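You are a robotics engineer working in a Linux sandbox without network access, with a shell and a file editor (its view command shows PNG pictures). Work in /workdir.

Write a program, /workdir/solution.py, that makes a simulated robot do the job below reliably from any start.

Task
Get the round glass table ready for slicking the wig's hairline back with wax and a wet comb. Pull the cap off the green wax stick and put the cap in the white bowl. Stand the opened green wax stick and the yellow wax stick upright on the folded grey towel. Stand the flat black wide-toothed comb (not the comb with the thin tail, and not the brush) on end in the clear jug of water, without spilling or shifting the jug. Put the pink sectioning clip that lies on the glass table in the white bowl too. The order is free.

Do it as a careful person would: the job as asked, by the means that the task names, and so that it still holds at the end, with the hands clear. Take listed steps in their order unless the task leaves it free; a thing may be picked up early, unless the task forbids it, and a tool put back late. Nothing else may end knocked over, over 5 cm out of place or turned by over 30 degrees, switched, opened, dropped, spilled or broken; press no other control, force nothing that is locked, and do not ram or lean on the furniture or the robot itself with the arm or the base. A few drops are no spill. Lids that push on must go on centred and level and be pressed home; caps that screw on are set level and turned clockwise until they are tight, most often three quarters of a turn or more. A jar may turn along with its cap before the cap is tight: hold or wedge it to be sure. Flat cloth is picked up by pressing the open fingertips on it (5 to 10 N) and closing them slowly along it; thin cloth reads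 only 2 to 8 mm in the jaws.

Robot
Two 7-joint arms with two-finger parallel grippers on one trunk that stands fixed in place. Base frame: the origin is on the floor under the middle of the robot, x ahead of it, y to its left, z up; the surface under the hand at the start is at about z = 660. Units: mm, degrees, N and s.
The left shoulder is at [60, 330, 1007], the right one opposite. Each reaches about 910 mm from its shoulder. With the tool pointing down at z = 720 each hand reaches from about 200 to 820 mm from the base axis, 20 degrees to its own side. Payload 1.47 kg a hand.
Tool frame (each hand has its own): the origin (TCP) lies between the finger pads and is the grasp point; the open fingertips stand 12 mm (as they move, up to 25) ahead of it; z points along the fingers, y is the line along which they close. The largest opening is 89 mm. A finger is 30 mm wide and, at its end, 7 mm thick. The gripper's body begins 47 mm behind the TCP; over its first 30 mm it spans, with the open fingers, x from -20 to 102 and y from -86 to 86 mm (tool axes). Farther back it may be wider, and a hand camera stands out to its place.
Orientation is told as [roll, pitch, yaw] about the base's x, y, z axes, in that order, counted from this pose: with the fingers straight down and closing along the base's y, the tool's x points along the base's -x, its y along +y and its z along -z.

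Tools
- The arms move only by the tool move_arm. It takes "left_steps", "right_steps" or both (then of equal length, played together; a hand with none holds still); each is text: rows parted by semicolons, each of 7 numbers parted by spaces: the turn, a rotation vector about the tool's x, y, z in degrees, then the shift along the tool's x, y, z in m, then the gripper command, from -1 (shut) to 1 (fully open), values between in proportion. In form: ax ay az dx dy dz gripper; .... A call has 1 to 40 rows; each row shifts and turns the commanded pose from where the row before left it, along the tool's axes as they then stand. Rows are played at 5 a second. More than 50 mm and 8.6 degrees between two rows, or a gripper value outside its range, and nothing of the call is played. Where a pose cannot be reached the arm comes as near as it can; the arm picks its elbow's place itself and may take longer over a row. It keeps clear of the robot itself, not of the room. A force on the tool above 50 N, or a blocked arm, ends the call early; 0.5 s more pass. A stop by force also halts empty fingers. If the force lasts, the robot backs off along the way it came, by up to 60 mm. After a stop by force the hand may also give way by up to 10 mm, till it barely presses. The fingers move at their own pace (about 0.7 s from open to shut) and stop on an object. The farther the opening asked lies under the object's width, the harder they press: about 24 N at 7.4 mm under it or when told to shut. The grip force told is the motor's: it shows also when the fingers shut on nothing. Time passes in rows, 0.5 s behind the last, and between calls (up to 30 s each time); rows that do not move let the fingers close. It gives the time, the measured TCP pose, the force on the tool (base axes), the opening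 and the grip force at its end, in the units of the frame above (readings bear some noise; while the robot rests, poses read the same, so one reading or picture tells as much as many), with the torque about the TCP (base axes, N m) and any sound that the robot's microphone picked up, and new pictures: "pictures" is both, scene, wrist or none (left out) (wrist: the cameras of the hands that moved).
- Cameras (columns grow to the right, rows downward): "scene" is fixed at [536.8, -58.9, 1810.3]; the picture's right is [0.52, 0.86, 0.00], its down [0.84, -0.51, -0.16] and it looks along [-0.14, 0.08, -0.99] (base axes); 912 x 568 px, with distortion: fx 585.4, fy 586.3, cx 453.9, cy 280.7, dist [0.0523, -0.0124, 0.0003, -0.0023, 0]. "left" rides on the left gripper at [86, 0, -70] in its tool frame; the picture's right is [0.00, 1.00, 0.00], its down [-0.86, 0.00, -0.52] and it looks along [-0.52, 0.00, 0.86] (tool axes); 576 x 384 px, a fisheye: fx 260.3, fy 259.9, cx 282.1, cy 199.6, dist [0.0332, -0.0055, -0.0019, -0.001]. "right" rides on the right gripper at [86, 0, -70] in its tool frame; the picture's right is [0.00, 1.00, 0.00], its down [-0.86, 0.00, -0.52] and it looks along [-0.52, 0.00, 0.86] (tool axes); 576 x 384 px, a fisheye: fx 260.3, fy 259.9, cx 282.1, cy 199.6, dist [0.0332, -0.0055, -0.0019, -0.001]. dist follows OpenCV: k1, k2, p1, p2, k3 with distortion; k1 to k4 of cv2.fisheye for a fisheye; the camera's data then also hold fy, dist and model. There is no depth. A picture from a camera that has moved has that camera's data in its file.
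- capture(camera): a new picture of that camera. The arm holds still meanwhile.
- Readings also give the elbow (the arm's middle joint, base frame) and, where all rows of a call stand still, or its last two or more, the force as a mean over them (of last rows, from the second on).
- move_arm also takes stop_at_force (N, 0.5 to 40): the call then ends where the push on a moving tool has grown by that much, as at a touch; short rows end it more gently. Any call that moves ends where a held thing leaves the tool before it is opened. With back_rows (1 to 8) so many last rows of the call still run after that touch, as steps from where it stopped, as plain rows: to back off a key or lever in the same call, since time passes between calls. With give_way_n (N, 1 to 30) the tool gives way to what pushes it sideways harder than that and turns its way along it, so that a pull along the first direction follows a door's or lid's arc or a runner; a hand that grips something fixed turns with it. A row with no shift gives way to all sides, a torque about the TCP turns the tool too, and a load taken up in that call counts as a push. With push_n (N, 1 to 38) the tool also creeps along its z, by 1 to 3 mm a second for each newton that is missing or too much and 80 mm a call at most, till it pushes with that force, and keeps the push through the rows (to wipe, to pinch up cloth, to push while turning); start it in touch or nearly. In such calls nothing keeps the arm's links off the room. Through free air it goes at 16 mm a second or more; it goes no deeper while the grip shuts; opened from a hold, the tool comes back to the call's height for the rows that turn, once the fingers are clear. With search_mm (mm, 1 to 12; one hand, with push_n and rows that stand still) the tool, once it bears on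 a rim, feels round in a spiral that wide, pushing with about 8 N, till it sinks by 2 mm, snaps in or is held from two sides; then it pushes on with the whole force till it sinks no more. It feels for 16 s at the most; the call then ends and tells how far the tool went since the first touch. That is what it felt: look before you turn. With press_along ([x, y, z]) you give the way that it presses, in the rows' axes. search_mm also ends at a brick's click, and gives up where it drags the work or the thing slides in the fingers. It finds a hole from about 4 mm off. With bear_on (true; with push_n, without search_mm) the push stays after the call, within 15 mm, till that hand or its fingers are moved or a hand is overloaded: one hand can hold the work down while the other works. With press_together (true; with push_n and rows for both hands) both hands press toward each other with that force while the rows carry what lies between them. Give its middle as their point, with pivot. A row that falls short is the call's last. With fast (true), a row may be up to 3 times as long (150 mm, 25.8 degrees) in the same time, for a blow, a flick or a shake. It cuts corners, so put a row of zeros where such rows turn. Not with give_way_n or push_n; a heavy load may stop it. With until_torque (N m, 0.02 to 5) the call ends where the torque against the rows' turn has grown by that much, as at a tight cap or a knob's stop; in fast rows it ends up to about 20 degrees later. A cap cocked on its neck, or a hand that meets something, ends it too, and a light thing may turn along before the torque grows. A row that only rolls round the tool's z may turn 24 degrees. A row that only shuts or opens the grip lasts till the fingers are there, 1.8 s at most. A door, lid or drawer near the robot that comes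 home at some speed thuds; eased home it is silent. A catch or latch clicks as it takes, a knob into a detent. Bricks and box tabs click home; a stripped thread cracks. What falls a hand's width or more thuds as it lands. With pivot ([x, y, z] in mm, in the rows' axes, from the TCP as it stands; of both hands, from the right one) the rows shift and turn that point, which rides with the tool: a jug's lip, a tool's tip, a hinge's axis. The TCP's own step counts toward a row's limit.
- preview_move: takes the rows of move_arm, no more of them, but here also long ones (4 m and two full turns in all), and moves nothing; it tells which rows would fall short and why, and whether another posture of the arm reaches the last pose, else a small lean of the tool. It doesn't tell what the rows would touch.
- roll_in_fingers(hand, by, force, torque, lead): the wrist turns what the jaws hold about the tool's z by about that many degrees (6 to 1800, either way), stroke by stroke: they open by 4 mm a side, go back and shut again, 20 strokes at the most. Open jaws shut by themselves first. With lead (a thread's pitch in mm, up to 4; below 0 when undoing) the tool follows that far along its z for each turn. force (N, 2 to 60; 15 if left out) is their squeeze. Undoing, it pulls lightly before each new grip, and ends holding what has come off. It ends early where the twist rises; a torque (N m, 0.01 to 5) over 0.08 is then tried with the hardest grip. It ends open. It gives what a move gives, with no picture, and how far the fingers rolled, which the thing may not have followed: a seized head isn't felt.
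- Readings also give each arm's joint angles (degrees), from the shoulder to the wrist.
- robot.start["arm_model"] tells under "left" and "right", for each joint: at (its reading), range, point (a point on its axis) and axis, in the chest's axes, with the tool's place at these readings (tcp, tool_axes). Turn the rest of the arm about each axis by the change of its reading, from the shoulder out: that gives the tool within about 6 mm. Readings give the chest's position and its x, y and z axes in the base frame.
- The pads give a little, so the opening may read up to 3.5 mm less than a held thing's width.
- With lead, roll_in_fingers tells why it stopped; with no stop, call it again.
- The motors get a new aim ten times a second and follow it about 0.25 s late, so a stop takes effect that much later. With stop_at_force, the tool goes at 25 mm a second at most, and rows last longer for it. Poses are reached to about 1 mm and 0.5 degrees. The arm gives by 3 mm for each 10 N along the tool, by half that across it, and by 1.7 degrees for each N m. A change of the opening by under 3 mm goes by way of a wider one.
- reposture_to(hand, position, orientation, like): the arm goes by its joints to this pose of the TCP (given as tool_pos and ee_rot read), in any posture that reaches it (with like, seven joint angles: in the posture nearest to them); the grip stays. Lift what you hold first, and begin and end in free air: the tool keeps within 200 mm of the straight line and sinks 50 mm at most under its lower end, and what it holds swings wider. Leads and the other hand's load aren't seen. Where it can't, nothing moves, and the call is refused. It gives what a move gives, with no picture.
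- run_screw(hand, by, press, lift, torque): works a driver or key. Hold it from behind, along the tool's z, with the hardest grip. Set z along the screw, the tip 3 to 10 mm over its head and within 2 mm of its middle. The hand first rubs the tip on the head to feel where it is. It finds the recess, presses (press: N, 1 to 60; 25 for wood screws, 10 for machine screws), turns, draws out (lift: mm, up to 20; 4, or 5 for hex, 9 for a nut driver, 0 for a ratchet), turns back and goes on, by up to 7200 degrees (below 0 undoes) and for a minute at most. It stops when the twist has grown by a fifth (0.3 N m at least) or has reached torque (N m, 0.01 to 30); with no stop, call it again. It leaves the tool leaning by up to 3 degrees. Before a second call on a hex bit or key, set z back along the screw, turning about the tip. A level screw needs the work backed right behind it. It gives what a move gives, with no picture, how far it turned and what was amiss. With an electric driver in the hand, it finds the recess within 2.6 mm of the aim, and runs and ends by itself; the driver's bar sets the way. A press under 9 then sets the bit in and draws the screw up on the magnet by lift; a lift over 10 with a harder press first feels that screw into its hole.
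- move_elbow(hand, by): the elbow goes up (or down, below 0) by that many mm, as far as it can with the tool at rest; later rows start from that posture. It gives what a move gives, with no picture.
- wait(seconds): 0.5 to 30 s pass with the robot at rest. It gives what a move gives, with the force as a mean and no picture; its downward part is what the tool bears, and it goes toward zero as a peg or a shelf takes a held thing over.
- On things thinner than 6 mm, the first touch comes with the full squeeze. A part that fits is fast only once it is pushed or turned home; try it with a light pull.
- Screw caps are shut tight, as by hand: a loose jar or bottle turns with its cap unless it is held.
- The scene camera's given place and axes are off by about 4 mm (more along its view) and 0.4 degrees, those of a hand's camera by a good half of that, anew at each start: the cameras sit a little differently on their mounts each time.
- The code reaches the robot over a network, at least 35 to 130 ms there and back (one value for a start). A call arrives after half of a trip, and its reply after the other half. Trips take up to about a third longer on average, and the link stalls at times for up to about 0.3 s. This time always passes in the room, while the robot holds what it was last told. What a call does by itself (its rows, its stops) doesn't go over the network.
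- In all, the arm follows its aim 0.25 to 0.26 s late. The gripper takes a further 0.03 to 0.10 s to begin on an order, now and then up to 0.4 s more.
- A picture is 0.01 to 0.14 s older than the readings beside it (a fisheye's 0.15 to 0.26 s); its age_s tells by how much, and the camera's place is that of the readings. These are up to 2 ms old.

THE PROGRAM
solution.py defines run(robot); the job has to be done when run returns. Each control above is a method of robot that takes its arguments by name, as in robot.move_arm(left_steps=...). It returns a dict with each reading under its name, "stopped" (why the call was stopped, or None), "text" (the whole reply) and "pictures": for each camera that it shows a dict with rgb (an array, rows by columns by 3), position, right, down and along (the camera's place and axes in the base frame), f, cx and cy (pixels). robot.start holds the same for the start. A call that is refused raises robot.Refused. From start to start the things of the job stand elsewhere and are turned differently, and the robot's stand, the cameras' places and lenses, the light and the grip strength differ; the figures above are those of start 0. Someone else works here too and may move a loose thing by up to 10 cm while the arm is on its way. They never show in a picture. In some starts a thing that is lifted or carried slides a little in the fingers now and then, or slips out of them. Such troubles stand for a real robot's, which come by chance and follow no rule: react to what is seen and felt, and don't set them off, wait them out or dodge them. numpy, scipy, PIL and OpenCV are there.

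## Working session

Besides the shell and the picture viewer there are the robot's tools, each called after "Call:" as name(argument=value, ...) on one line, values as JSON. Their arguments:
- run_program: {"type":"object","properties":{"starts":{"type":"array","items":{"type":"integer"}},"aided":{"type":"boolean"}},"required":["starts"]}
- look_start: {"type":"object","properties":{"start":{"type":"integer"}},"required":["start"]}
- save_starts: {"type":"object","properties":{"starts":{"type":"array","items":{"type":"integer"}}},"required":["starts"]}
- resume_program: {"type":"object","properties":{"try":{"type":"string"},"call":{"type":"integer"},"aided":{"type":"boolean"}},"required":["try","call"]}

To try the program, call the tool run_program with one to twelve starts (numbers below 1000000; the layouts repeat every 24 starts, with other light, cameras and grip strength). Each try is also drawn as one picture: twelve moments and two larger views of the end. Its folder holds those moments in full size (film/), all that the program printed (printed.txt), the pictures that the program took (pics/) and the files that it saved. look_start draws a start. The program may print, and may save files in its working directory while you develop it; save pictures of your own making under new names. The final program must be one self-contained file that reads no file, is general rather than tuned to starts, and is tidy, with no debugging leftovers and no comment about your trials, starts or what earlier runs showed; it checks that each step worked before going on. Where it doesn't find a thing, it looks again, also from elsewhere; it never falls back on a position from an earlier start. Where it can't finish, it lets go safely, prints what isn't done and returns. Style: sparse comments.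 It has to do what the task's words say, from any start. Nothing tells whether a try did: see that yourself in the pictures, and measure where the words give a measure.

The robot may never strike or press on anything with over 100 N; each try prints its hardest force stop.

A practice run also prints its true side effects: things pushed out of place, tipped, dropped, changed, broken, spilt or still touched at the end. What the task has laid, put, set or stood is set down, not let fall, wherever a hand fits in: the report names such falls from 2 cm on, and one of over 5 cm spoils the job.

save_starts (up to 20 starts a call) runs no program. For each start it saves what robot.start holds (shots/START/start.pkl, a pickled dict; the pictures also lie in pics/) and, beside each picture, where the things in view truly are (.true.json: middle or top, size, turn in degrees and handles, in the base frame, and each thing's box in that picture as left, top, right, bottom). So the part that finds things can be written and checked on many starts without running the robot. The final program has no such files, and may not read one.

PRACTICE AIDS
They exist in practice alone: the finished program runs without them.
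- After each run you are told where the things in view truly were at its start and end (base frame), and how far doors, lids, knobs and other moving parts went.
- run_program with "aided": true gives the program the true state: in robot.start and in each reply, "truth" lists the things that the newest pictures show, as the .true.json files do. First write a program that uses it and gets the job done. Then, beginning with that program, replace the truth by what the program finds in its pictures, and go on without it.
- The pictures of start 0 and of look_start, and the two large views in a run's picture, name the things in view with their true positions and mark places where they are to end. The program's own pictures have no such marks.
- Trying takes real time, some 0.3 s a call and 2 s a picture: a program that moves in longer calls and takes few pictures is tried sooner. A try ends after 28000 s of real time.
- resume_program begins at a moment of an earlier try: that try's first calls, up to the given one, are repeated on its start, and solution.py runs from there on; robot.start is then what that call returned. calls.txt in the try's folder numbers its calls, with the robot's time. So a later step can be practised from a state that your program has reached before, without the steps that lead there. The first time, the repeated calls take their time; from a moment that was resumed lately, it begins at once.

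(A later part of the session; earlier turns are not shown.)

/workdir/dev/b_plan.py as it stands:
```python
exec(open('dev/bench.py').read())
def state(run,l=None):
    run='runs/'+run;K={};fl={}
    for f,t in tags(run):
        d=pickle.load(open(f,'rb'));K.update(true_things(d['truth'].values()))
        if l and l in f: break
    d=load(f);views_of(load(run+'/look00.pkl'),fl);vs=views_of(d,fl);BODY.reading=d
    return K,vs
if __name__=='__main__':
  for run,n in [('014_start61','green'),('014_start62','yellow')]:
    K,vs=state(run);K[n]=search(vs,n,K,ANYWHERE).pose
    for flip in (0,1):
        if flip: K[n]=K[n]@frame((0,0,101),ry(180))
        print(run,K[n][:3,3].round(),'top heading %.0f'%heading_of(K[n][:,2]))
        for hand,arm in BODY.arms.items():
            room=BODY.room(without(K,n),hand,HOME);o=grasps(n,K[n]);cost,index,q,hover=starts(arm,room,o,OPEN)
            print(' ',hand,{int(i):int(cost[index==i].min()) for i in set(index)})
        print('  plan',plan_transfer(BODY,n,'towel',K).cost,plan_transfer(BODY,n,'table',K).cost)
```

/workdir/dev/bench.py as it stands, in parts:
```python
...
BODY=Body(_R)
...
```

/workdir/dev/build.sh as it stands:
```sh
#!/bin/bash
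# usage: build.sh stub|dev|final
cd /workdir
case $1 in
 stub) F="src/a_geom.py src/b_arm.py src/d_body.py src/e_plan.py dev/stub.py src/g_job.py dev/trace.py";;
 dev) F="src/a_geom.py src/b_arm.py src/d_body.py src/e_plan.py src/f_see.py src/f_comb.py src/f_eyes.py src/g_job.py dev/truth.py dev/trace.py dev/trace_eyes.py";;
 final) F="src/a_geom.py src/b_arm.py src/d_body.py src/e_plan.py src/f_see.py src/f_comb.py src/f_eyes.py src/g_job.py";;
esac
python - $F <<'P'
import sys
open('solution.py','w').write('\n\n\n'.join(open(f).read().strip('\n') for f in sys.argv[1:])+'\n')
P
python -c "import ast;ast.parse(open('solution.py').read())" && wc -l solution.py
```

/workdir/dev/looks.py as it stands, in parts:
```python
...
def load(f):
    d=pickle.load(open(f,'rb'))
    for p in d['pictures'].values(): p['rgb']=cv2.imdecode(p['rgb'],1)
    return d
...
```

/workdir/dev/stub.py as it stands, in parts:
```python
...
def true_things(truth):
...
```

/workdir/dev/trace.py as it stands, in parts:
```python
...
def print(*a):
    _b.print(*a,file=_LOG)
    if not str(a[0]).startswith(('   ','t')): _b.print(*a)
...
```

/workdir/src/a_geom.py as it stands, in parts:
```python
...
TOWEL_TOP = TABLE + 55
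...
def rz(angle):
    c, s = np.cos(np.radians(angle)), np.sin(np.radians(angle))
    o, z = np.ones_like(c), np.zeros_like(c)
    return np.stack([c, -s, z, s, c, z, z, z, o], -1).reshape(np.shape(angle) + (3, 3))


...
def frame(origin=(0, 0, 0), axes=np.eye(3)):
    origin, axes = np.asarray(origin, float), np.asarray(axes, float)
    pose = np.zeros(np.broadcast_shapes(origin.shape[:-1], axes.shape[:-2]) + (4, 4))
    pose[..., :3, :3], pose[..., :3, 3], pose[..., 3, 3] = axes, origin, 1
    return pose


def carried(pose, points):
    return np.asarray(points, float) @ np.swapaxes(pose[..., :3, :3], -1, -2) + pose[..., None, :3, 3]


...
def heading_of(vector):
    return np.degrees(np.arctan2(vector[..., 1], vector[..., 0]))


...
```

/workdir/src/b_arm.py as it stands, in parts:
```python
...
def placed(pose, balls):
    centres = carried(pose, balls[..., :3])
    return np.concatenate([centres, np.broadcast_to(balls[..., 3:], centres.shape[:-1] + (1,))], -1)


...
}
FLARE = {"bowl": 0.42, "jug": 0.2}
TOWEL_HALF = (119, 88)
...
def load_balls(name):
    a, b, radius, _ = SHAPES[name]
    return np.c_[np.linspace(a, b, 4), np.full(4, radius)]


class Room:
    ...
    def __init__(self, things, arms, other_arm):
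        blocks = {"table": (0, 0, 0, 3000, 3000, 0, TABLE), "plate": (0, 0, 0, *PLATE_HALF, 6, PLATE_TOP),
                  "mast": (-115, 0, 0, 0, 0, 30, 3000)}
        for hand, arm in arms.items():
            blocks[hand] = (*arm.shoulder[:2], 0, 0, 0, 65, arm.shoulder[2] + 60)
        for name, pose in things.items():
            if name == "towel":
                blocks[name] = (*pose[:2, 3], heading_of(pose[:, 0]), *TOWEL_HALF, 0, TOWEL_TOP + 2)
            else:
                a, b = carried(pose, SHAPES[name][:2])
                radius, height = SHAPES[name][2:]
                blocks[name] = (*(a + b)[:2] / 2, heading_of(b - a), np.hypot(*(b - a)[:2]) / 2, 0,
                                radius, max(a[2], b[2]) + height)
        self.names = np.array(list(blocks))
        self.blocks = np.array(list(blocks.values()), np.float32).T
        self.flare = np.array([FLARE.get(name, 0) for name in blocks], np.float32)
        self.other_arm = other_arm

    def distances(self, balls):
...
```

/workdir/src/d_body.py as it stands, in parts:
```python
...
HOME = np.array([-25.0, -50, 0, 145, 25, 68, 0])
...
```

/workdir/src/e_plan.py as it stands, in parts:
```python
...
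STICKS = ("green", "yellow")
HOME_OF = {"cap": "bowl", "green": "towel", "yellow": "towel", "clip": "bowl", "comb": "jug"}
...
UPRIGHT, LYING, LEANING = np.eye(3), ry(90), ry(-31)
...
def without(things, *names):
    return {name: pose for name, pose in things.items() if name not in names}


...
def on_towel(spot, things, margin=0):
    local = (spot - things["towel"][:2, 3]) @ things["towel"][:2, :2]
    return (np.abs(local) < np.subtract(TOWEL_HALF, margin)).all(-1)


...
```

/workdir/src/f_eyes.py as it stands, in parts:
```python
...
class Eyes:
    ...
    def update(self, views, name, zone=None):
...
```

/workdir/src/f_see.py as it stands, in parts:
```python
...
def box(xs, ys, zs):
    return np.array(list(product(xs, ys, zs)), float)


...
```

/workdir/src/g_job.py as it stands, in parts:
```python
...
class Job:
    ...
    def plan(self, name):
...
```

```bash
cd /workdir && ls shots | head -5; python - <<'E'
import json,glob
f=sorted(glob.glob('shots/0/pics/*scene.true.json')+glob.glob('shots/1/pics/*scene.true.json'))[0]
for t in json.load(open(f)) if isinstance(json.load(open(f)),list) else json.load(open(f)).values(): print(t)
E
cat dev/trace.py dev/trace_eyes.py dev/truth.py
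```

```text
0
1
10
11
12
0.0
[{'name': 'green hair wax stick', 'centre': [467.0, -113.0, 718.0], 'size': [46.0, 46.0, 93.0], 'yaw': 45.0, 'tilt': 0, 'foot_top_z': [672.0, 765.0], 'box': [408, 352, 419, 372]}, {'name': 'tint bowl', 'centre': [326.0, 6.0, 689.0], 'size': [132.0, 129.0, 57.0], 'yaw': -144.0, 'tilt': 0, 'foot_top_z': [660.0, 717.0], 'box': [389, 228, 458, 297]}, {'name': 'folded hand towel', 'centre': [715.0, 132.0, 687.0], 'size': [238.0, 176.0, 55.0], 'yaw': 153.0, 'tilt': 0, 'foot_top_z': [650.0, 723.0], 'box': [538, 344, 635, 476]}, {'name': 'yellow hair wax stick', 'centre': [565.0, -322.0, 718.0], 'size': [46.0, 46.0, 93.0], 'yaw': 23.0, 'tilt': 0, 'foot_top_z': [672.0, 765.0], 'box': [313, 452, 349, 485]}, {'name': 'wide-tooth comb', 'centre': [483.0, 334.0, 663.0], 'size': [210.0, 46.0, 6.0], 'yaw': -112.0, 'tilt': 0, 'foot_top_z': [660.0, 666.0], 'box': [552, 234, 657, 270]}, {'name': 'water jug', 'centre': [647.0, -135.0, 717.0], 'size': [133.0, 95.0, 115.0], 'yaw': 179.0, 'tilt': 0, 'foot_top_z': [660.0, 775.0], 'handles': [[587.0, -134.0, 723.0]], 'box': [420, 418, 476, 494]}, {'name': 'sectioning clip', 'centre': [397.0, -158.0, 665.0], 'size': [110.0, 15.0, 10.0], 'yaw': 133.0, 'tilt': 0, 'foot_top_z': [660.0, 670.0], 'box': [363, 313, 379, 369]}, {'name': 'yellow stick wax', 'centre': [565.0, -322.0, 760.0], 'moves': 'slides', 'axis': [0.0, 0.0, 1.0], 'now': 8.0, 'shut_open': [0.0, 8.0], 'box': [314, 461, 336, 484]}, {'name': 'wax stick cap', 'centre': [467.0, -113.0, 766.0], 'size': [49.0, 49.0, 34.0], 'yaw': 45.0, 'tilt': 0, 'foot_top_z': [749.0, 783.0], 'box': [389, 344, 418, 372]}, {'name': 'yellow wax stick twist base', 'centre': [565.0, -322.0, 666.0], 'handles': [[565.0, -322.0, 665.0]], 'moves': 'turns', 'axis': [0.0, 0.0, 1.0], 'pivot':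 [565.0, -322.0, 665.0], 'now': 540.0, 'shut_open': [0.0, 540.0]}, {'name': 'pink clip jaw', 'centre': [397.0, -158.0, 672.0], 'handles': [[431.0, -195.0, 681.0]], 'moves': 'turns', 'axis': [0.73, 0.68, 0.0], 'pivot': [414.0, -176.0, 670.0], 'now': -0.0, 'shut_open': [0.0, 28.0], 'box': [357, 313, 381, 369]}, {'name': 'green wax stick twist base', 'centre': [467.0, -113.0, 666.0], 'handles': [[467.0, -113.0, 665.0]], 'moves': 'turns', 'axis': [0.0, 0.0, 1.0], 'pivot': [467.0, -113.0, 665.0], 'now': -0.0, 'shut_open': [0.0, 540.0]}, {'name': 'tail comb', 'centre': [714.0, -311.0, 662.0], 'size': [225.0, 25.0, 4.0], 'yaw': 70.0, 'tilt': 0, 'foot_top_z': [660.0, 665.0], 'box': [321, 514, 442, 552]}]
# ---------------------------------------------------------------- DEV: tracing
import builtins as _b, pickle as _pk2
_LOG=open('log.txt','w',buffering=1); _MOVES=open('moves.pkl','wb',buffering=0)
def print(*a):
    _b.print(*a,file=_LOG)
    if not str(a[0]).startswith(('   ','t')): _b.print(*a)
def _trace():
    play,ns,sw,gl,cf=Body.play,Job.next_step,Body.swing,Body.glide,Body.can_follow
    def play2(s,hand,rows,**o):
        ok=play(s,hand,rows,**o);r=s.reading
        extra=[l[-110:] for l in r['text'].split('\n') if 'heard' in l or 'reach' in l]
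        st=(r['stopped'] or '')
        if not ok or extra: print('   t%.0f %s %s gap %.1f %s %s'%(r['time'],hand[0],np.round(r[hand+'_tool_pos']),s.gap(hand),'touch' if 'as much as was asked' in st else st[:150],extra or ''))
        return ok
    def gl2(s,hand,*poses,**o):
        q,aim=s.joints(hand),s.aim[hand];ok=gl(s,hand,*poses,**o)
        _pk2.dump((hand,q,aim,poses,o,s.joints(hand),ok),_MOVES)
        return ok
    def cf2(s,hand,*poses):
        ok=cf(s,hand,*poses)
        if not ok: print('   cannot follow',hand,s.joints(hand).round());_pk2.dump((hand,s.joints(hand),s.aim[hand],poses,'preview',None,ok),_MOVES)
        return ok
    def ns2(s):
        n,p=ns(s)
        if n: print('t%.0f STEP %s %s cost %.1f %s'%(s.body.reading['time'],n,p.hand,p.cost,'slide' if p.slide is not None else p.home))
        return n,p
    def sw2(s,hand,goal,things):
        sw(s,hand,goal,things)
        if np.abs(s.joints(hand)-goal).max()>12: print('   swing off',hand,goal.round(),s.joints(hand).round())
    Body.play,Job.next_step,Body.swing,Body.glide,Body.can_follow=play2,ns2,sw2,gl2,cf2
_trace()
# ---------------------------------------------------------------- DEV: tracing the eyes
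def _trace_eyes():
    import time
    init,sight,update,look,survey,visit=Eyes.__init__,Eyes.sight,Eyes.update,Eyes.look,Eyes.survey,Eyes.visit
    S={'replies':[],'tag':'','truth':{},'last':None}
    class Spy:
        def __init__(s,r): s.r=r
        def __getattr__(s,k): return getattr(s.r,k)
        def reposture_to(s,**k):
            try: return s.r.reposture_to(**k)
            except s.r.Refused as e: print('   refused',k['hand'],np.round(k['position']),np.round(k['like']),str(e)[:150]);raise
        def capture(s,camera):
            r=s.r.capture(camera=camera);S['replies'].append(r);return r
    def init2(s,body): body.robot=Spy(body.robot);init(s,body)
    def flush(s):
        if S['replies']:
            S['truth']=true_things(record(s.body,S['replies'],S['tag']));S['replies']=[]
            print('   look%02d %s t%.0f cpu%.0f shift %s'%(_COUNT[0]-1,S['tag'],s.body.reading['time'],time.process_time(),s.scene_shift.round()))
    def sight2(s,views,name,anywhere=None):
        flush(s);out=sight(s,views,name,anywhere);S['last']=(S['last'] or '')+' %s%s q%.2f s%.2f v%.1f e%.1f'%('ANY ' if anywhere else '',out[1],out[0].quality,out[0].seen,out[0].score,out[0].error);return out
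    def update2(s,views,name,anywhere=None):
        flush(s);S['last']=None;old=s.things.get(name);update(s,views,name,anywhere);new=s.things.get(name);t=S['truth'].get(name)
        msg='LOST' if new is None else 'kept' if new is old else 'at %s'%new[:3,3].round()
        if new is not None and t is not None: msg+=' ERR %.0f'%np.hypot(*(new[:2,3]-t[:2,3]))
        print('      %s:%s -> %s'%(name,S['last'],msg))
    def tagged(f,tag):
        def g(s,*a,**k):
            S['tag']=tag(*a,**k);return f(s,*a,**k)
        return g
    Eyes.__init__,Eyes.sight,Eyes.update=init2,sight2,update2
    Eyes.look=tagged(look,lambda hand,name,carrying=None:'%s %s %s'%(hand,name,carrying[0] if carrying else '-'))
    Eyes.survey=tagged(survey,lambda:'survey');Eyes.visit=tagged(visit,lambda *a:'tour')
    nij=new_in_jug
    def nij2(*a):
        v=nij(*a);print('      new in jug %.2f'%v);return v
    globals()['new_in_jug']=nij2
_trace_eyes()
# ---------------------------------------------------------------- DEV: truth stub and recorder
import pickle as _pk
_N={'green':'green hair wax stick','yellow':'yellow hair wax stick','bowl':'tint bowl','towel':'folded hand towel','comb':'wide-tooth comb','jug':'water jug','clip':'sectioning clip','cap':'wax stick cap','bottle':'foam mousse bottle'}
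def true_things(truth):
    T={t['name']:t for t in truth};out={}
    for n,full in _N.items():
        t=T.get(full)
        if t is None: continue
        c=np.array(t['centre'],float);y=t.get('yaw',0);tilt=t.get('tilt',0);lo=t['foot_top_z'][0]
        if n in('green','yellow'):
            b=T.get(n+' wax stick twist base')
            if tilt<20: out[n]=frame((c[0],c[1],c[2]-58),rz(y))
            elif b:
                ax=np.array(b['axis']);ax/=np.linalg.norm(ax);x=np.cross([0,0,1.],ax);x/=np.linalg.norm(x)
                out[n]=frame(c-58*ax,np.c_[x,np.cross(ax,x),ax])
        elif n=='cap':
            if tilt<45 or tilt>135: out[n]=frame(c-(0,0,17),rz(y))
            else:
                R=rz(y)@ry(90); out[n]=frame(c-17*R[:,2],R)
        elif n=='jug': out[n]=frame((*(c-10*rz(y)[:,0])[:2],660),rz(y))
        elif n=='comb':
            if t['foot_top_z'][1]-lo>120: out[n]=frame(c,ry(-90))
            else: out[n]=frame(c,rz(y+180)@np.diag([1.,-1,-1]) if tilt<90 else rz(y+180))
        elif n=='clip': out[n]=frame((c[0],c[1],lo),rz(y))
        else: out[n]=frame((c[0],c[1],660),rz(y))
    return out
_COUNT=[0]
def record(body,replies,tag):
    d={k:v for k,v in body.reading.items() if k not in('pictures','text','truth')};d['tag']=tag;d['pictures']={};d['truth']={}
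    for r in replies:
        for c,p in r['pictures'].items():
            p=dict(p);p['rgb']=cv2.imencode('.png',p['rgb'])[1];d['pictures'][c]=p
        d['truth'].update({t['name']:t for t in r.get('truth',[])})
    _pk.dump(d,open('look%02d.pkl'%_COUNT[0],'wb'));_COUNT[0]+=1
    return list(d['truth'].values())
```

View /workdir/runs/020_start89/film.png

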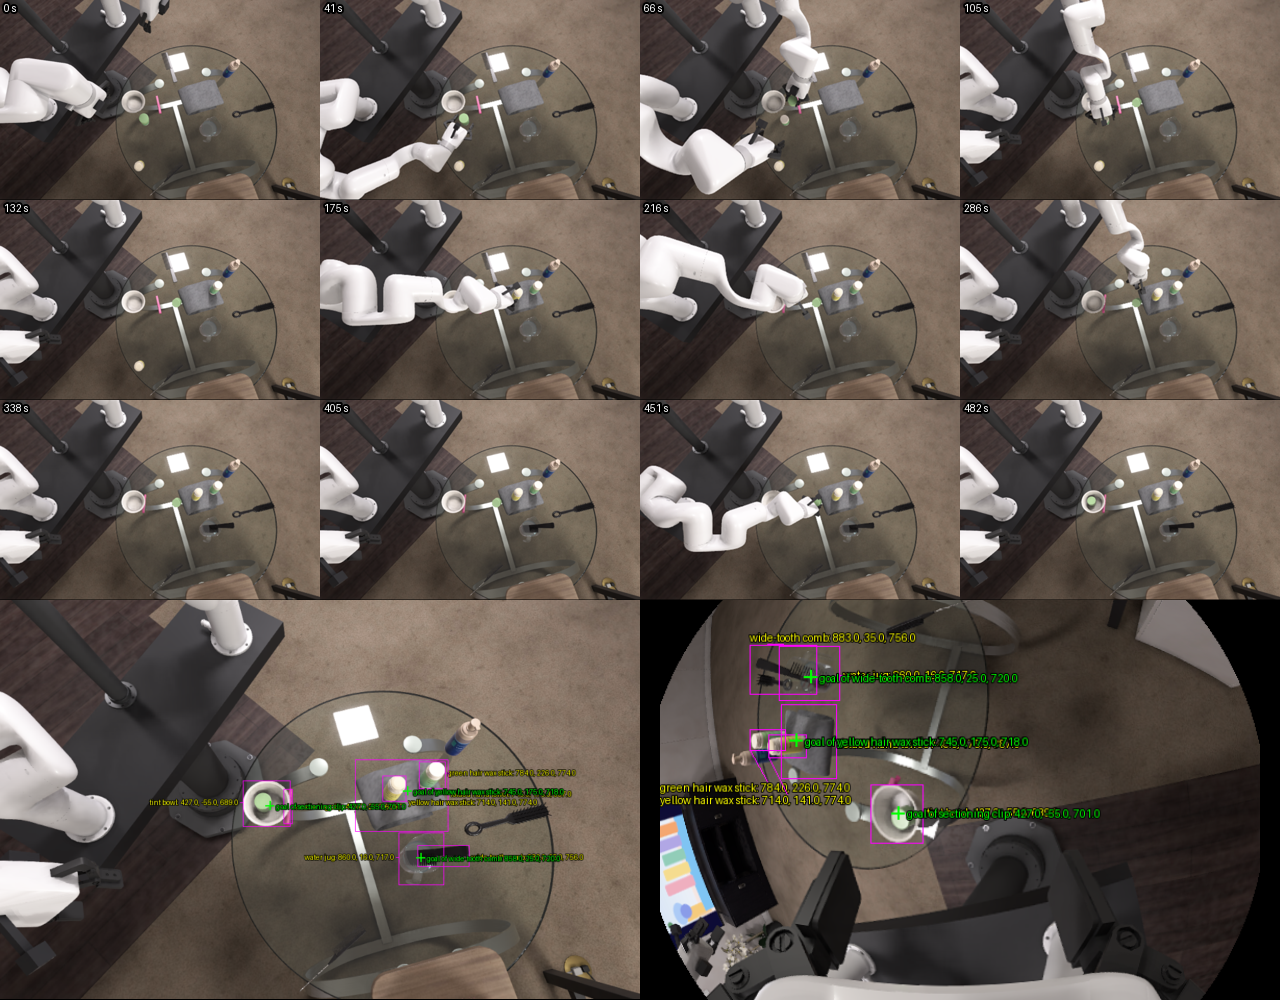

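```bash
cd /workdir && sed -i 's/^FLARE = {"bowl": 0.42, "jug": 0.2}/BOWL_FLARE = 0.42/; s/self.flare = np.array(\[FLARE.get(name, 0) for name in blocks\], np.float32)/self.flare = np.float32(BOWL_FLARE) * (self.names == "bowl")/' src/b_arm.py && grep -n -i flare src/*.py && dev/build.sh final
```

```text
src/b_arm.py:125:BOWL_FLARE = 0.42
src/b_arm.py:154:        self.flare = np.float32(BOWL_FLARE) * (self.names == "bowl")
src/b_arm.py:164:        side = np.hypot(np.maximum(u, 0), np.maximum(v, 0)) - radius - self.flare * np.minimum(above + size / 2, 0)
1602 solution.py
```

Call:
run_program(starts=[122,123,124,125], aided=false)

```text
start 122: the program ran to its end; ended at 338 s after 216 calls; force stops 0; side effects: none; picture: runs/021_start122/film.png
truly, at the start (base frame, mm): green hair wax stick middle [560.0, -100.0, 718.0], turned 90.0 degrees; tint bowl middle [401.0, -121.0, 689.0], turned 44.0 degrees; folded hand towel middle [503.0, 175.0, 687.0], turned 171.0 degrees; yellow hair wax stick middle [777.0, -177.0, 718.0], turned 68.0 degrees; wide-tooth comb middle [232.0, 64.0, 663.0], turned -72.0 degrees; water jug middle [734.0, 64.0, 717.0], turned 36.0 degrees; sectioning clip middle [660.0, -212.0, 665.0], turned -26.0 degrees; wax stick cap middle [560.0, -100.0, 766.0], turned 90.0 degrees; green wax stick twist base middle [560.0, -100.0, 666.0], turned to -0.0 degrees (shut 0.0, open 540.0); foam mousse pump middle [401.0, 450.0, 821.0], slid to -0.0 (shut 0.0, open 13.0); pink clip jaw middle [659.0, -211.0, 672.0], turned to -0.0 degrees (shut 0.0, open 28.0)
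truly, at the end (base frame, mm): green hair wax stick middle [558.0, 172.0, 774.0], turned 75.0 degrees; tint bowl middle [403.0, -120.0, 689.0], turned 44.0 degrees; folded hand towel middle [503.0, 175.0, 687.0], turned 171.0 degrees; yellow hair wax stick middle [448.0, 190.0, 774.0], turned 38.0 degrees; wide-tooth comb middle [714.0, 33.0, 754.0], turned 69.0 degrees; water jug middle [734.0, 64.0, 717.0], turned 36.0 degrees; sectioning clip middle [394.0, -133.0, 694.0], turned -2.0 degrees; foam mousse pump middle [401.0, 450.0, 821.0], slid to -0.0 (shut 0.0, open 13.0); yellow stick wax middle [448.0, 190.0, 815.0], slid to 8.0 (shut 0.0, open 8.0); foam mousse bottle middle [400.0, 450.0, 733.0], turned 90.0 degrees; yellow wax stick twist base middle [448.0, 190.0, 721.0], turned to 538.7 degrees (shut 0.0, open 540.0)
truly, parts that move: green wax stick twist base turns from 0 (shut) to 540 (open) degrees: -0 at the start, -0 to 0.3 on the way, -0 at the end; foam mousse pump slides from 0 (shut) to 13 (open) mm: -0 at the start, -0 to -0 on the way, -0 at the end; pink clip jaw turns from 0 (shut) to 28 (open) degrees: -0 at the start, -0 to -0 on the way, -0 at the end; yellow stick wax slides from 0 (shut) to 8 (open) mm: 8 at the start, 8 to 8 on the way, 8 at the end; yellow wax stick twist base turns from 0 (shut) to 540 (open) degrees: 540 at the start, 538.7 to 540 on the way, 538.7 at the end
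Done.

start 123: the program ran to its end; ended at 288 s after 192 calls; force stops 0; side effects: none; picture: runs/021_start123/film.png
truly, at the start (base frame, mm): green hair wax stick middle [510.0, -100.0, 718.0], turned 90.0 degrees; tint bowl middle [390.0, -154.0, 689.0], turned -12.0 degrees; folded hand towel middle [428.0, 162.0, 687.0], turned -96.0 degrees; yellow hair wax stick middle [727.0, -177.0, 718.0], turned 68.0 degrees; wide-tooth comb middle [278.0, 299.0, 663.0], turned -92.0 degrees; water jug middle [625.0, 31.0, 717.0], turned 21.0 degrees; sectioning clip middle [606.0, -109.0, 665.0], turned -17.0 degrees; wax stick cap middle [510.0, -100.0, 766.0], turned 90.0 degrees; foam mousse pump middle [351.0, 450.0, 821.0], slid to -0.0 (shut 0.0, open 13.0)
truly, at the end (base frame, mm): green hair wax stick middle [424.0, 109.0, 774.0], turned 88.0 degrees; tint bowl middle [389.0, -152.0, 689.0], turned -12.0 degrees; folded hand towel middle [428.0, 162.0, 687.0], turned -96.0 degrees; yellow hair wax stick middle [436.0, 219.0, 774.0], turned -140.0 degrees; wide-tooth comb middle [641.0, 37.0, 756.0], turned -157.0 degrees; water jug middle [625.0, 31.0, 717.0], turned 21.0 degrees; sectioning clip middle [381.0, -169.0, 695.0], turned -167.0 degrees; foam mousse pump middle [351.0, 450.0, 821.0], slid to -0.0 (shut 0.0, open 13.0); yellow stick wax middle [436.0, 219.0, 815.0], slid to 8.0 (shut 0.0, open 8.0); foam mousse bottle middle [350.0, 450.0, 733.0], turned 90.0 degrees; yellow wax stick twist base middle [436.0, 219.0, 721.0], turned to 539.4 degrees (shut 0.0, open 540.0); pink clip jaw middle [385.0, -168.0, 701.0], turned to -0.0 degrees (shut 0.0, open 28.0)
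truly, parts that move: foam mousse pump slides from 0 (shut) to 13 (open) mm: -0 at the start, -0 to -0 on the way, -0 at the end; yellow stick wax slides from 0 (shut) to 8 (open) mm: 8 at the start, 8 to 8 on the way, 8 at the end; pink clip jaw turns from 0 (shut) to 28 (open) degrees: -0 at the start, -0 to -0 on the way, -0 at the end; yellow wax stick twist base turns from 0 (shut) to 540 (open) degrees: 540 at the start, 539.4 to 540 on the way, 539.4 at the end; green wax stick twist base turns from 0 (shut) to 540 (open) degrees: -0 at the start, -0 to 1 on the way, 0.9 at the end
Done.

start 124: the program ran to its end; ended at 285 s after 191 calls; force stops 0; side effects: none; picture: runs/021_start124/film.png
truly, at the start (base frame, mm): green hair wax stick middle [537.0, -113.0, 718.0], turned 45.0 degrees; tint bowl middle [418.0, 11.0, 689.0], turned -76.0 degrees; folded hand towel middle [625.0, 148.0, 687.0], turned 52.0 degrees; yellow hair wax stick middle [636.0, -322.0, 718.0], turned 23.0 degrees; wide-tooth comb middle [601.0, 387.0, 663.0], turned 30.0 degrees; water jug middle [790.0, -22.0, 717.0], turned -128.0 degrees; sectioning clip middle [714.0, -261.0, 665.0], turned -135.0 degrees; wax stick cap middle [537.0, -113.0, 766.0], turned 45.0 degrees; yellow stick wax middle [636.0, -322.0, 760.0], slid to 8.0 (shut 0.0, open 8.0); green wax stick twist base middle [537.0, -113.0, 666.0], turned to -0.0 degrees (shut 0.0, open 540.0)
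truly, at the end (base frame, mm): green hair wax stick middle [660.0, 200.0, 774.0], turned 135.0 degrees; tint bowl middle [419.0, 11.0, 689.0], turned -76.0 degrees; folded hand towel middle [625.0, 148.0, 687.0], turned 52.0 degrees; yellow hair wax stick middle [594.0, 118.0, 774.0], turned -6.0 degrees; wide-tooth comb middle [814.0, -35.0, 756.0], turned 132.0 degrees; water jug middle [790.0, -22.0, 717.0], turned -128.0 degrees; sectioning clip middle [406.0, 1.0, 694.0], turned -19.0 degrees; yellow stick wax middle [594.0, 118.0, 815.0], slid to 8.0 (shut 0.0, open 8.0)
truly, parts that move: yellow stick wax slides from 0 (shut) to 8 (open) mm: 8 at the start, 8 to 8 on the way, 8 at the end; green wax stick twist base turns from 0 (shut) to 540 (open) degrees: -0 at the start, -0 to 0.4 on the way, 0.4 at the end; pink clip jaw turns from 0 (shut) to 28 (open) degrees: -0 at the start, -0 to -0 on the way, -0 at the end; yellow wax stick twist base turns from 0 (shut) to 540 (open) degrees: 540 at the start, 539.4 to 540 on the way, 539.4 at the end; foam mousse pump slides from 0 (shut) to 13 (open) mm: -0 at the start, -0 to -0 on the way, -0 at the end
Done.

start 125: the program ran to its end; ended at 297 s after 190 calls; force stops 0; side effects: none; picture: runs/021_start125/film.png
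truly, at the start (base frame, mm): green hair wax stick middle [560.0, 0.0, 718.0], turned 90.0 degrees; tint bowl middle [413.0, 34.0, 689.0], turned 29.0 degrees; folded hand towel middle [517.0, 321.0, 687.0], turned 103.0 degrees; yellow hair wax stick middle [777.0, -78.0, 718.0], turned 68.0 degrees; wide-tooth comb middle [259.0, 392.0, 663.0], turned 112.0 degrees; water jug middle [852.0, 252.0, 717.0], turned 107.0 degrees; sectioning clip middle [720.0, 18.0, 665.0], turned 41.0 degrees; wax stick cap middle [560.0, 0.0, 766.0], turned 90.0 degrees; foam mousse pump middle [401.0, 550.0, 821.0], slid to -0.0 (shut 0.0, open 13.0); green wax stick twist base middle [560.0, 0.0, 666.0], turned to -0.0 degrees (shut 0.0, open 540.0); yellow stick wax middle [777.0, -78.0, 760.0], slid to 8.0 (shut 0.0, open 8.0)
truly, at the end (base frame, mm): green hair wax stick middle [503.0, 378.0, 774.0], turned 164.0 degrees; tint bowl middle [415.0, 36.0, 689.0], turned 28.0 degrees; folded hand towel middle [517.0, 321.0, 687.0], turned 103.0 degrees; yellow hair wax stick middle [530.0, 268.0, 774.0], turned 112.0 degrees; wide-tooth comb middle [881.0, 249.0, 756.0], turned -167.0 degrees; water jug middle [852.0, 252.0, 717.0], turned 107.0 degrees; sectioning clip middle [396.0, 45.0, 696.0], turned 32.0 degrees; foam mousse pump middle [401.0, 550.0, 821.0], slid to -0.0 (shut 0.0, open 13.0); yellow stick wax middle [530.0, 268.0, 815.0], slid to 8.0 (shut 0.0, open 8.0); green wax stick twist base middle [503.0, 378.0, 721.0], turned to 0.1 degrees (shut 0.0, open 540.0); foam mousse bottle middle [400.0, 550.0, 733.0], turned 90.0 degrees; yellow wax stick twist base middle [530.0, 268.0, 721.0], turned to 539.3 degrees (shut 0.0, open 540.0)
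truly, parts that move: foam mousse pump slides from 0 (shut) to 13 (open) mm: -0 at the start, -0 to -0 on the way, -0 at the end; green wax stick twist base turns from 0 (shut) to 540 (open) degrees: -0 at the start, -0 to 0.3 on the way, 0.1 at the end; yellow stick wax slides from 0 (shut) to 8 (open) mm: 8 at the start, 8 to 8 on the way, 8 at the end; pink clip jaw turns from 0 (shut) to 28 (open) degrees: -0 at the start, -0 to -0 on the way, -0 at the end; yellow wax stick twist base turns from 0 (shut) to 540 (open) degrees: 540 at the start, 539.3 to 540 on the way, 539.3 at the end
Done.
```

View /workdir/runs/021_start122/film.png

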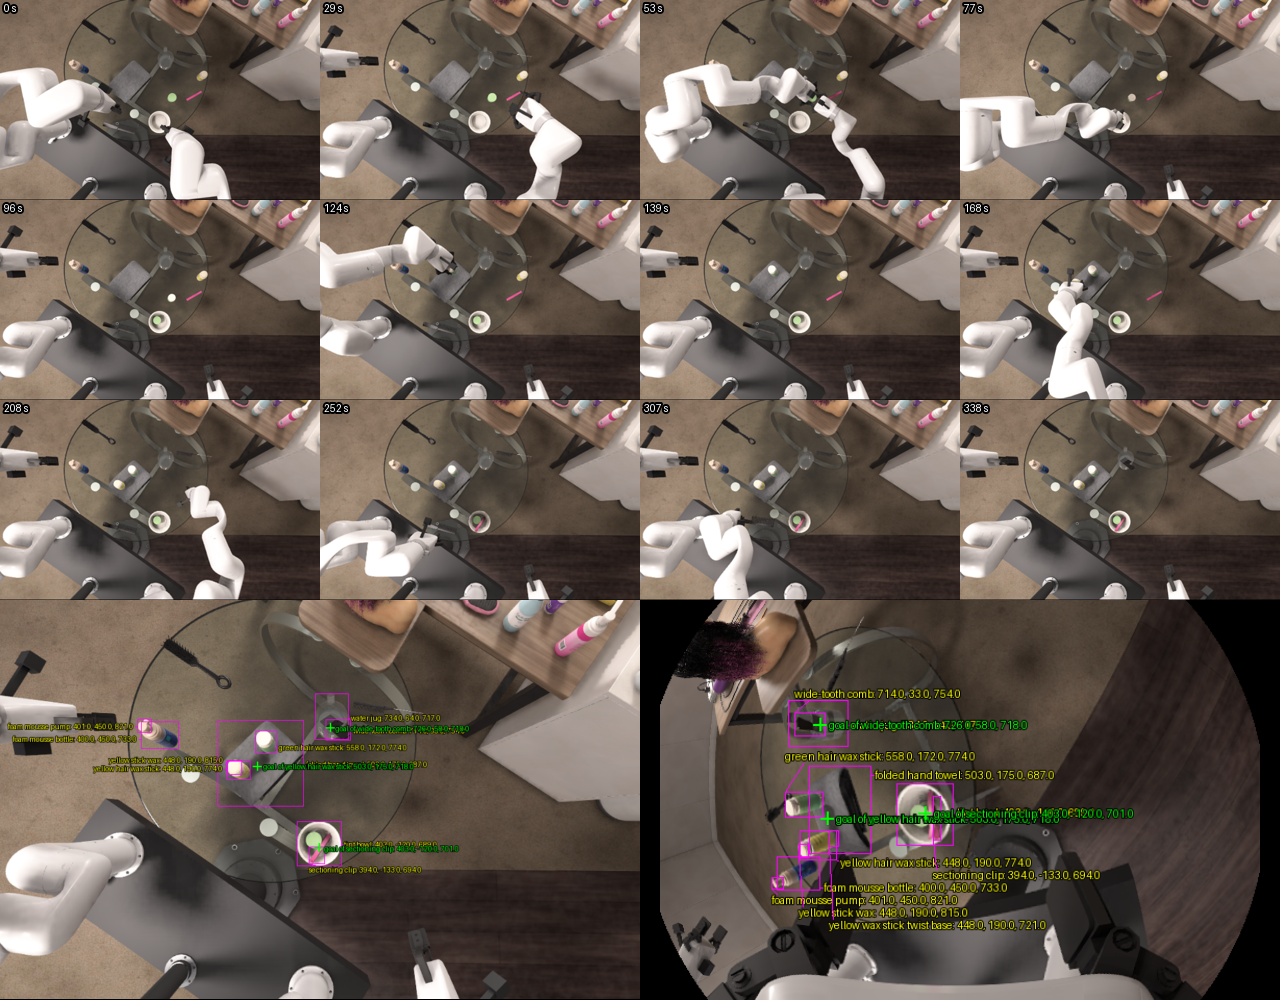

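```bash
cd /workdir && cat dev/b_slips.py; grep -h -E "STEP|Looking|DROP" runs/020_start89/log.txt; grep -n -E "STEP clip" -A14 runs/020_start89/log.txt | head -60
```

```text
exec(open('dev/bench.py').read())
import re
n_runs=0
for run in sorted(glob.glob('runs/009_*')+glob.glob('runs/01*_*')+glob.glob('runs/02*_*')):
    if not os.path.exists(run+'/log.txt'): continue
    L=open(run+'/log.txt').read().split('\n');n_runs+=1
    for i,l in enumerate(L):
        if 'left the tool' in l and 'slipped' in L[i+1]:
            n=L[i+1].split()[3];at=np.array(re.findall(r'-?\d+\.',l[l.index('['):])[:3],float)
            k=next((m.group(1) for x in L[i:] if (m:=re.match(r'   look(\d+)',x))),None);t0=[x for x in L[:i] if 'touch' in x][-1]
            p0=np.array(re.findall(r'-?\d+\.',t0[t0.index('['):])[:3],float)
            if k is None: print(run,n,at);continue
            T={t['name']:t for t in pickle.load(open(run+'/look%s.pkl'%k,'rb'))['truth'].values()};t=T.get(_N[n])
            dt=int(re.search(r't(\d+)',l).group(1))-int(re.search(r't(\d+)',t0).group(1))
            print(run[5:],n,'dt',dt,'moved',(at-p0).round(),'lands',None if t is None else ((np.array(t['centre'])-at)[:2].round(),t['centre'][2],t.get('tilt')),re.search(r'row \d+',l).group(0),[x for x in L if 'one' in x[:9]])
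print(n_runs)
t9 STEP cap left cost 4.1 bowl
DROP cap 3 7 [447. -41. 809.]
Looking again: the cap slipped out of the fingers.
t81 STEP green left cost 0.0 towel
t132 STEP yellow right cost 0.8 towel
t182 STEP clip right cost 0.7 bowl
Looking again: the clip slipped out of the fingers.
t220 STEP comb left cost 6.7 jug
Looking again: the comb slipped out of the fingers.
t255 STEP comb left cost 6.9 jug
t319 STEP cap left cost 9.7 bowl
Looking again: the cap has moved.
t339 STEP cap right cost 22.6 bowl
Looking again: the cap has moved.
t360 STEP cap right cost 26.9 bowl
Looking again: something is in the way to the cap.
t385 STEP cap left cost 25.5 bowl
Looking again: the cap has moved.
t405 STEP cap right cost 36.3 bowl
Looking again: the cap has moved.
t427 STEP cap right cost 10.1 bowl
75:t182 STEP clip right cost 0.7 bowl
76-   look15 right clip - t197 cpu45 shift [11.  0.  0.]
77-      clip: clip q0.86 s0.96 v0.8 e3.8 -> at [555.  12. 660.] ERR 4
78-   look16 right clip - t199 cpu45 shift [11.  0.  0.]
79-      clip: clip q0.84 s0.97 v0.8 e3.3 -> at [553.  12. 660.] ERR 2
80-   look17 right clip - t201 cpu45 shift [11.  0.  0.]
81-      clip: clip q0.85 s0.98 v0.8 e3.2 -> at [553.  12. 660.] ERR 2
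82-   t206 r [572.  -8. 686.] gap 41.8 touch 
83-   t213 r [554. -12. 795.] gap 0.1 stopped in row 11 (right hand): the held thing left the tool; the commanded pose is now the measured one ['heard: thud']
84-Looking again: the clip slipped out of the fingers.
85-   look18 survey t220 cpu46 shift [11.  0.  0.]
86-      towel: towel q0.76 s0.78 v1.3 e7.9 -> kept ERR 7
87-      bowl: bowl q0.82 s0.94 v1.7 e6.8 -> kept ERR 3
88-      jug: jug q0.88 s1.00 v2.0 e6.6 -> kept ERR 3
89-      bottle: bottle q0.62 s0.82 v0.4 e9.3 -> kept
```

```bash
cd /workdir && cat dev/bench.py; python dev/b_slips.py
```

```text
import sys,time,collections;sys.path.insert(0,'dev')
from looks import *;from mont import mont
import os
exec(''.join(open(f).read()+'\n' for f in ['src/a_geom.py','src/b_arm.py','src/d_body.py','src/e_plan.py','src/f_see.py','src/f_comb.py','src/f_eyes.py','src/g_job.py'] if os.path.exists(f)))
_src=open('dev/stub.py').read();exec(_src[:_src.index('_COUNT')])
_st=pickle.load(open('shots/0/start.pkl','rb'))
class _R: start=_st
BODY=Body(_R)
RUNS=sorted(glob.glob('runs/00[89]_*')+glob.glob('runs/010_*'))
COMB_PARTS=[(0,0,box((-105,8),(-19,21),[0])),(0,0,np.array([(8,-18,0),(8,-2,0),(105,-22,0),(105,3,0)]))]
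def views_of(d,floors,cams=None):
    BODY.reading=d;out=[]
    for cam,p in d['pictures'].items():
        if cams and cam not in cams: continue
        v=View(p);v.hide_plate()
        for h in HANDS:
            if h==cam:
                for hull in finger_hulls(BODY.gap(h)): v.hide_hull(carried(BODY.pose(h),hull))
            else: v.hide_balls(BODY.balls(h))
        if cam not in floors: floors[cam]=v.colour_at(box(range(250, 850, 10), range(-400, 400, 10), [TABLE]))
        v.balance(floors[cam]);v.name=cam;out.append(v)
    return out
def paint(v,poses=()):
    im=(255*(v.camera['rgb'][...,::-1]/255.)**.7).astype(np.uint8).copy();im[v.clear==0]//=2;im[v.clear==0,2]+=60
    for kind,pose in poses:
        if pose is None: continue
        for part in (LOOKS[kind].parts if kind in LOOKS else COMB_PARTS): cv2.polylines(im,[(cv2.convexHull(v.project(carried(pose,part[2])))*16).astype(np.int32)],True,(0,255,255),1,cv2.LINE_AA,4)
    return im
def classes(v):
    col=dict(water=(255,160,60),grey=(150,150,150),white=(255,255,255),green=(0,255,0),yellow=(0,255,255),pink=(255,0,255),blue=(255,0,0));im=np.zeros(v.clear.shape+(3,),np.float32)
    for k,c in col.items(): s=v.shares[k][...,None];im=im*(1-s)+s*np.array(c)
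    return (im*(.4+.6*v.clear[...,None])).astype(np.uint8)
012_start51 comb dt 5 moved [ -1.   4. 141.] lands (array([  7., -67.]), 663.0, 0) row 8 ['Done.']
012_start52 clip dt 8 moved [-136.  155.  131.] lands (array([ 49., -55.]), 667.0, 97) row 25 ['Done.']
014_start59 comb dt 5 moved [  0.  -2. 144.] lands (array([24., 32.]), 663.0, 0) row 8 ['Not done: the yellow stick does not stand on the towel.']
016_start72 clip dt 5 moved [-11.  18. 108.] lands (array([3., 0.]), 665.0, 0) row 8 ['Done.']
016_start72 comb dt 8 moved [  55. -182.  224.] lands (array([-17.,  26.]), 663.0, 0) row 19 ['Done.']
016_start74 comb dt 5 moved [ -3.   2. 117.] lands (array([ 27., -62.]), 663.0, 0) row 8 ['Done.']
016_start77 clip dt 6 moved [-93.   3. 117.] lands (array([113.,  15.]), 665.0, 0) row 11 ['Done.']
016_start77 comb dt 5 moved [  1.   2. 127.] lands (array([-36.,  58.]), 663.0, 0) row 8 ['Done.']
019_start80 clip dt 8 moved [-143.   55.  121.] lands (array([ -28., -107.]), 669.0, 172) row 10 ['Done.']
019_start80 comb dt 5 moved [  0.  -2. 169.] lands (array([ 44., -42.]), 663.0, 0) row 10 ['Done.']
019_start80 comb dt 8 moved [ 32. -89. 253.] lands (array([ 3., 52.]), 663.0, 0) row 9 ['Done.']
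020_start89 clip dt 7 moved [-18.  -4. 109.] lands (array([-78., -12.]), 669.0, 172) row 11 ['Not done: the clip is not in the bowl.']
020_start89 comb dt 6 moved [ -1.   0. 173.] lands (array([-19.,   4.]), 663.0, 0) row 10 ['Not done: the clip is not in the bowl.']
58
```

```bash
cd /workdir && cat > dev/b_land.py <<'E'
exec(open('dev/b_plan.py').read().split("if __name__")[0])
import json
class J(Job):
    def __init__(s,K): s.body=BODY;s.things=K;s.failures=[]
def layout(n):
    T={}
    for f in glob.glob('shots/%d/pics/*.true.json'%n): T.update({t['name']:t for t in json.load(open(f))})
    K=true_things(T.values());BODY.reading=pickle.load(open('shots/%d/start.pkl'%n,'rb'));return K
def landings(name,n,count):
    K=layout(n);rng=np.random.default_rng(n*7+len(name))
    if not {'towel','bowl','jug','clip','comb'}<=set(K): return
    for s,a in zip(STICKS,(55,-55)): K[s]=frame((*carried(K['towel'],[(a,0,0)])[0,:2],TOWEL_TOP))
    K['cap']=frame(K['bowl'][:3,3]+(-8,-8,4))
    if name=='comb': K['clip']=frame(K['bowl'][:3,3]+(8,8,30),LEANING)
    a=K[name][:3,3].copy();d=K[HOME_OF[name]][:3,3]-a;d[2]=0;L=np.linalg.norm(d);made=0
    while made<count:
        c=a+d/L*min(L,rng.exponential(50))+np.r_[rng.normal(0,35,2),0]
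        pose=frame(c,rz(rng.uniform(0,360) if rng.random()<.5 else heading_of(K[name][:,0])+rng.normal(0,25))@(K[name][:3,:3]@rz(0) if False else np.diag([1.,1,1]) if name=='clip' or rng.random()<.5 else np.diag([1.,-1,-1])))
        half=55 if name=='clip' else 105
        pts=carried(pose,box(np.linspace(-half,half,23),(-6,6) if name=='clip' else (-20,20),[0]))[:,:2]
        ok=all(np.linalg.norm(pts-K[o][:2,3],axis=1).min()>r for o,r in (('bowl',47),('jug',42),('bottle',25)) if o in K)
        on=on_towel(pts,K,-2)
        if on.all():
            pose[2,3]+=55;ok&=all(np.linalg.norm(pts-K[o][:2,3],axis=1).min()>24 for o in STICKS)
        elif on.any(): ok=False
        if ok: made+=1;yield {**K,name:pose}
def near(name,K):
    room=BODY.room(without(K,name),'left',HOME);b=placed(K[name],load_balls(name));b[:,3]=0
    d=room.distances(b).min(0);d[room.names=='table']=999;return '%s %.0f'%(room.names[d.argmin()],d.min())
if __name__=='__main__':
    name,part,count=sys.argv[1],int(sys.argv[2]),int(sys.argv[3]);costs=[];bad=[]
    for n in range(part,24,2):
        for K in landings(name,n,count):
            p=J(K).plan(name);costs.append(p.cost)
            if p.cost>30: print(n,K[name][:3,3].round(),'h%.0f'%heading_of(K[name][:,0]),near(name,K),'cost %.0f'%p.cost,'slide' if p.slide is not None else p.home,flush=True);bad.append((n,K))
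    c=np.array(costs);print(len(c),'>30:',(c>30).sum(),'>50:',(c>50).sum(),'hopeless:',(c>=70).sum())
    pickle.dump(bad,open('out/bad_%s%d.pkl'%(name,part),'wb'))
E
export OMP_NUM_THREADS=1 OPENBLAS_NUM_THREADS=1; time (python dev/b_land.py clip 0 8 > out/l0.txt & python dev/b_land.py clip 1 8 > out/l1.txt; wait); cat out/l0.txt out/l1.txt
```

```text
Traceback (most recent call last):
  File "/workdir/dev/b_land.py", line 33, in <module>
    for K in landings(name,n,count):
             ~~~~~~~~^^^^^^^^^^^^^^
  File "/workdir/dev/b_land.py", line 10, in landings
    K=layout(n);rng=np.random.default_rng(n*7+len(name))
  File "/workdir/dev/b_land.py", line 7, in layout
    for f in glob.glob('shots/%d/pics/*.true.json'%n): T.update({t['name']:t for t in json.load(open(f))})
                                                                 ~^^^^^^^^
TypeError: string indices must be integers, not 'str'
Traceback (most recent call last):
  File "/workdir/dev/b_land.py", line 33, in <module>
    for K in landings(name,n,count):
             ~~~~~~~~^^^^^^^^^^^^^^
  File "/workdir/dev/b_land.py", line 10, in landings
    K=layout(n);rng=np.random.default_rng(n*7+len(name))
  File "/workdir/dev/b_land.py", line 7, in layout
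    for f in glob.glob('shots/%d/pics/*.true.json'%n): T.update({t['name']:t for t in json.load(open(f))})
                                                                 ~^^^^^^^^
TypeError: string indices must be integers, not 'str'

real	0m0.841s
user	0m1.407s
sys	0m0.159s
```

```bash
cd /workdir && python - <<'E'
s=open('dev/b_land.py').read()
s=s.replace("for t in json.load(open(f))})","for t in json.load(open(f))['things']})")
open('dev/b_land.py','w').write(s)
import json,glob
print(json.load(open(glob.glob('shots/1/pics/*.true.json')[0])).keys())
E
```

```text
dict_keys(['time_s', 'things'])
```

```bash
cd /workdir && export OMP_NUM_THREADS=1 OPENBLAS_NUM_THREADS=1; time (python dev/b_land.py clip 0 8 > out/l0.txt & python dev/b_land.py clip 1 8 > out/l1.txt; wait); cat out/l0.txt out/l1.txt
```

```text
14 [735.  75. 660.] h-155 jug 0 cost inf None
96 >30: 1 >50: 1 hopeless: 1
96 >30: 0 >50: 0 hopeless: 0
real	5m34.029s
user	9m53.444s
sys	0m47.426s
```

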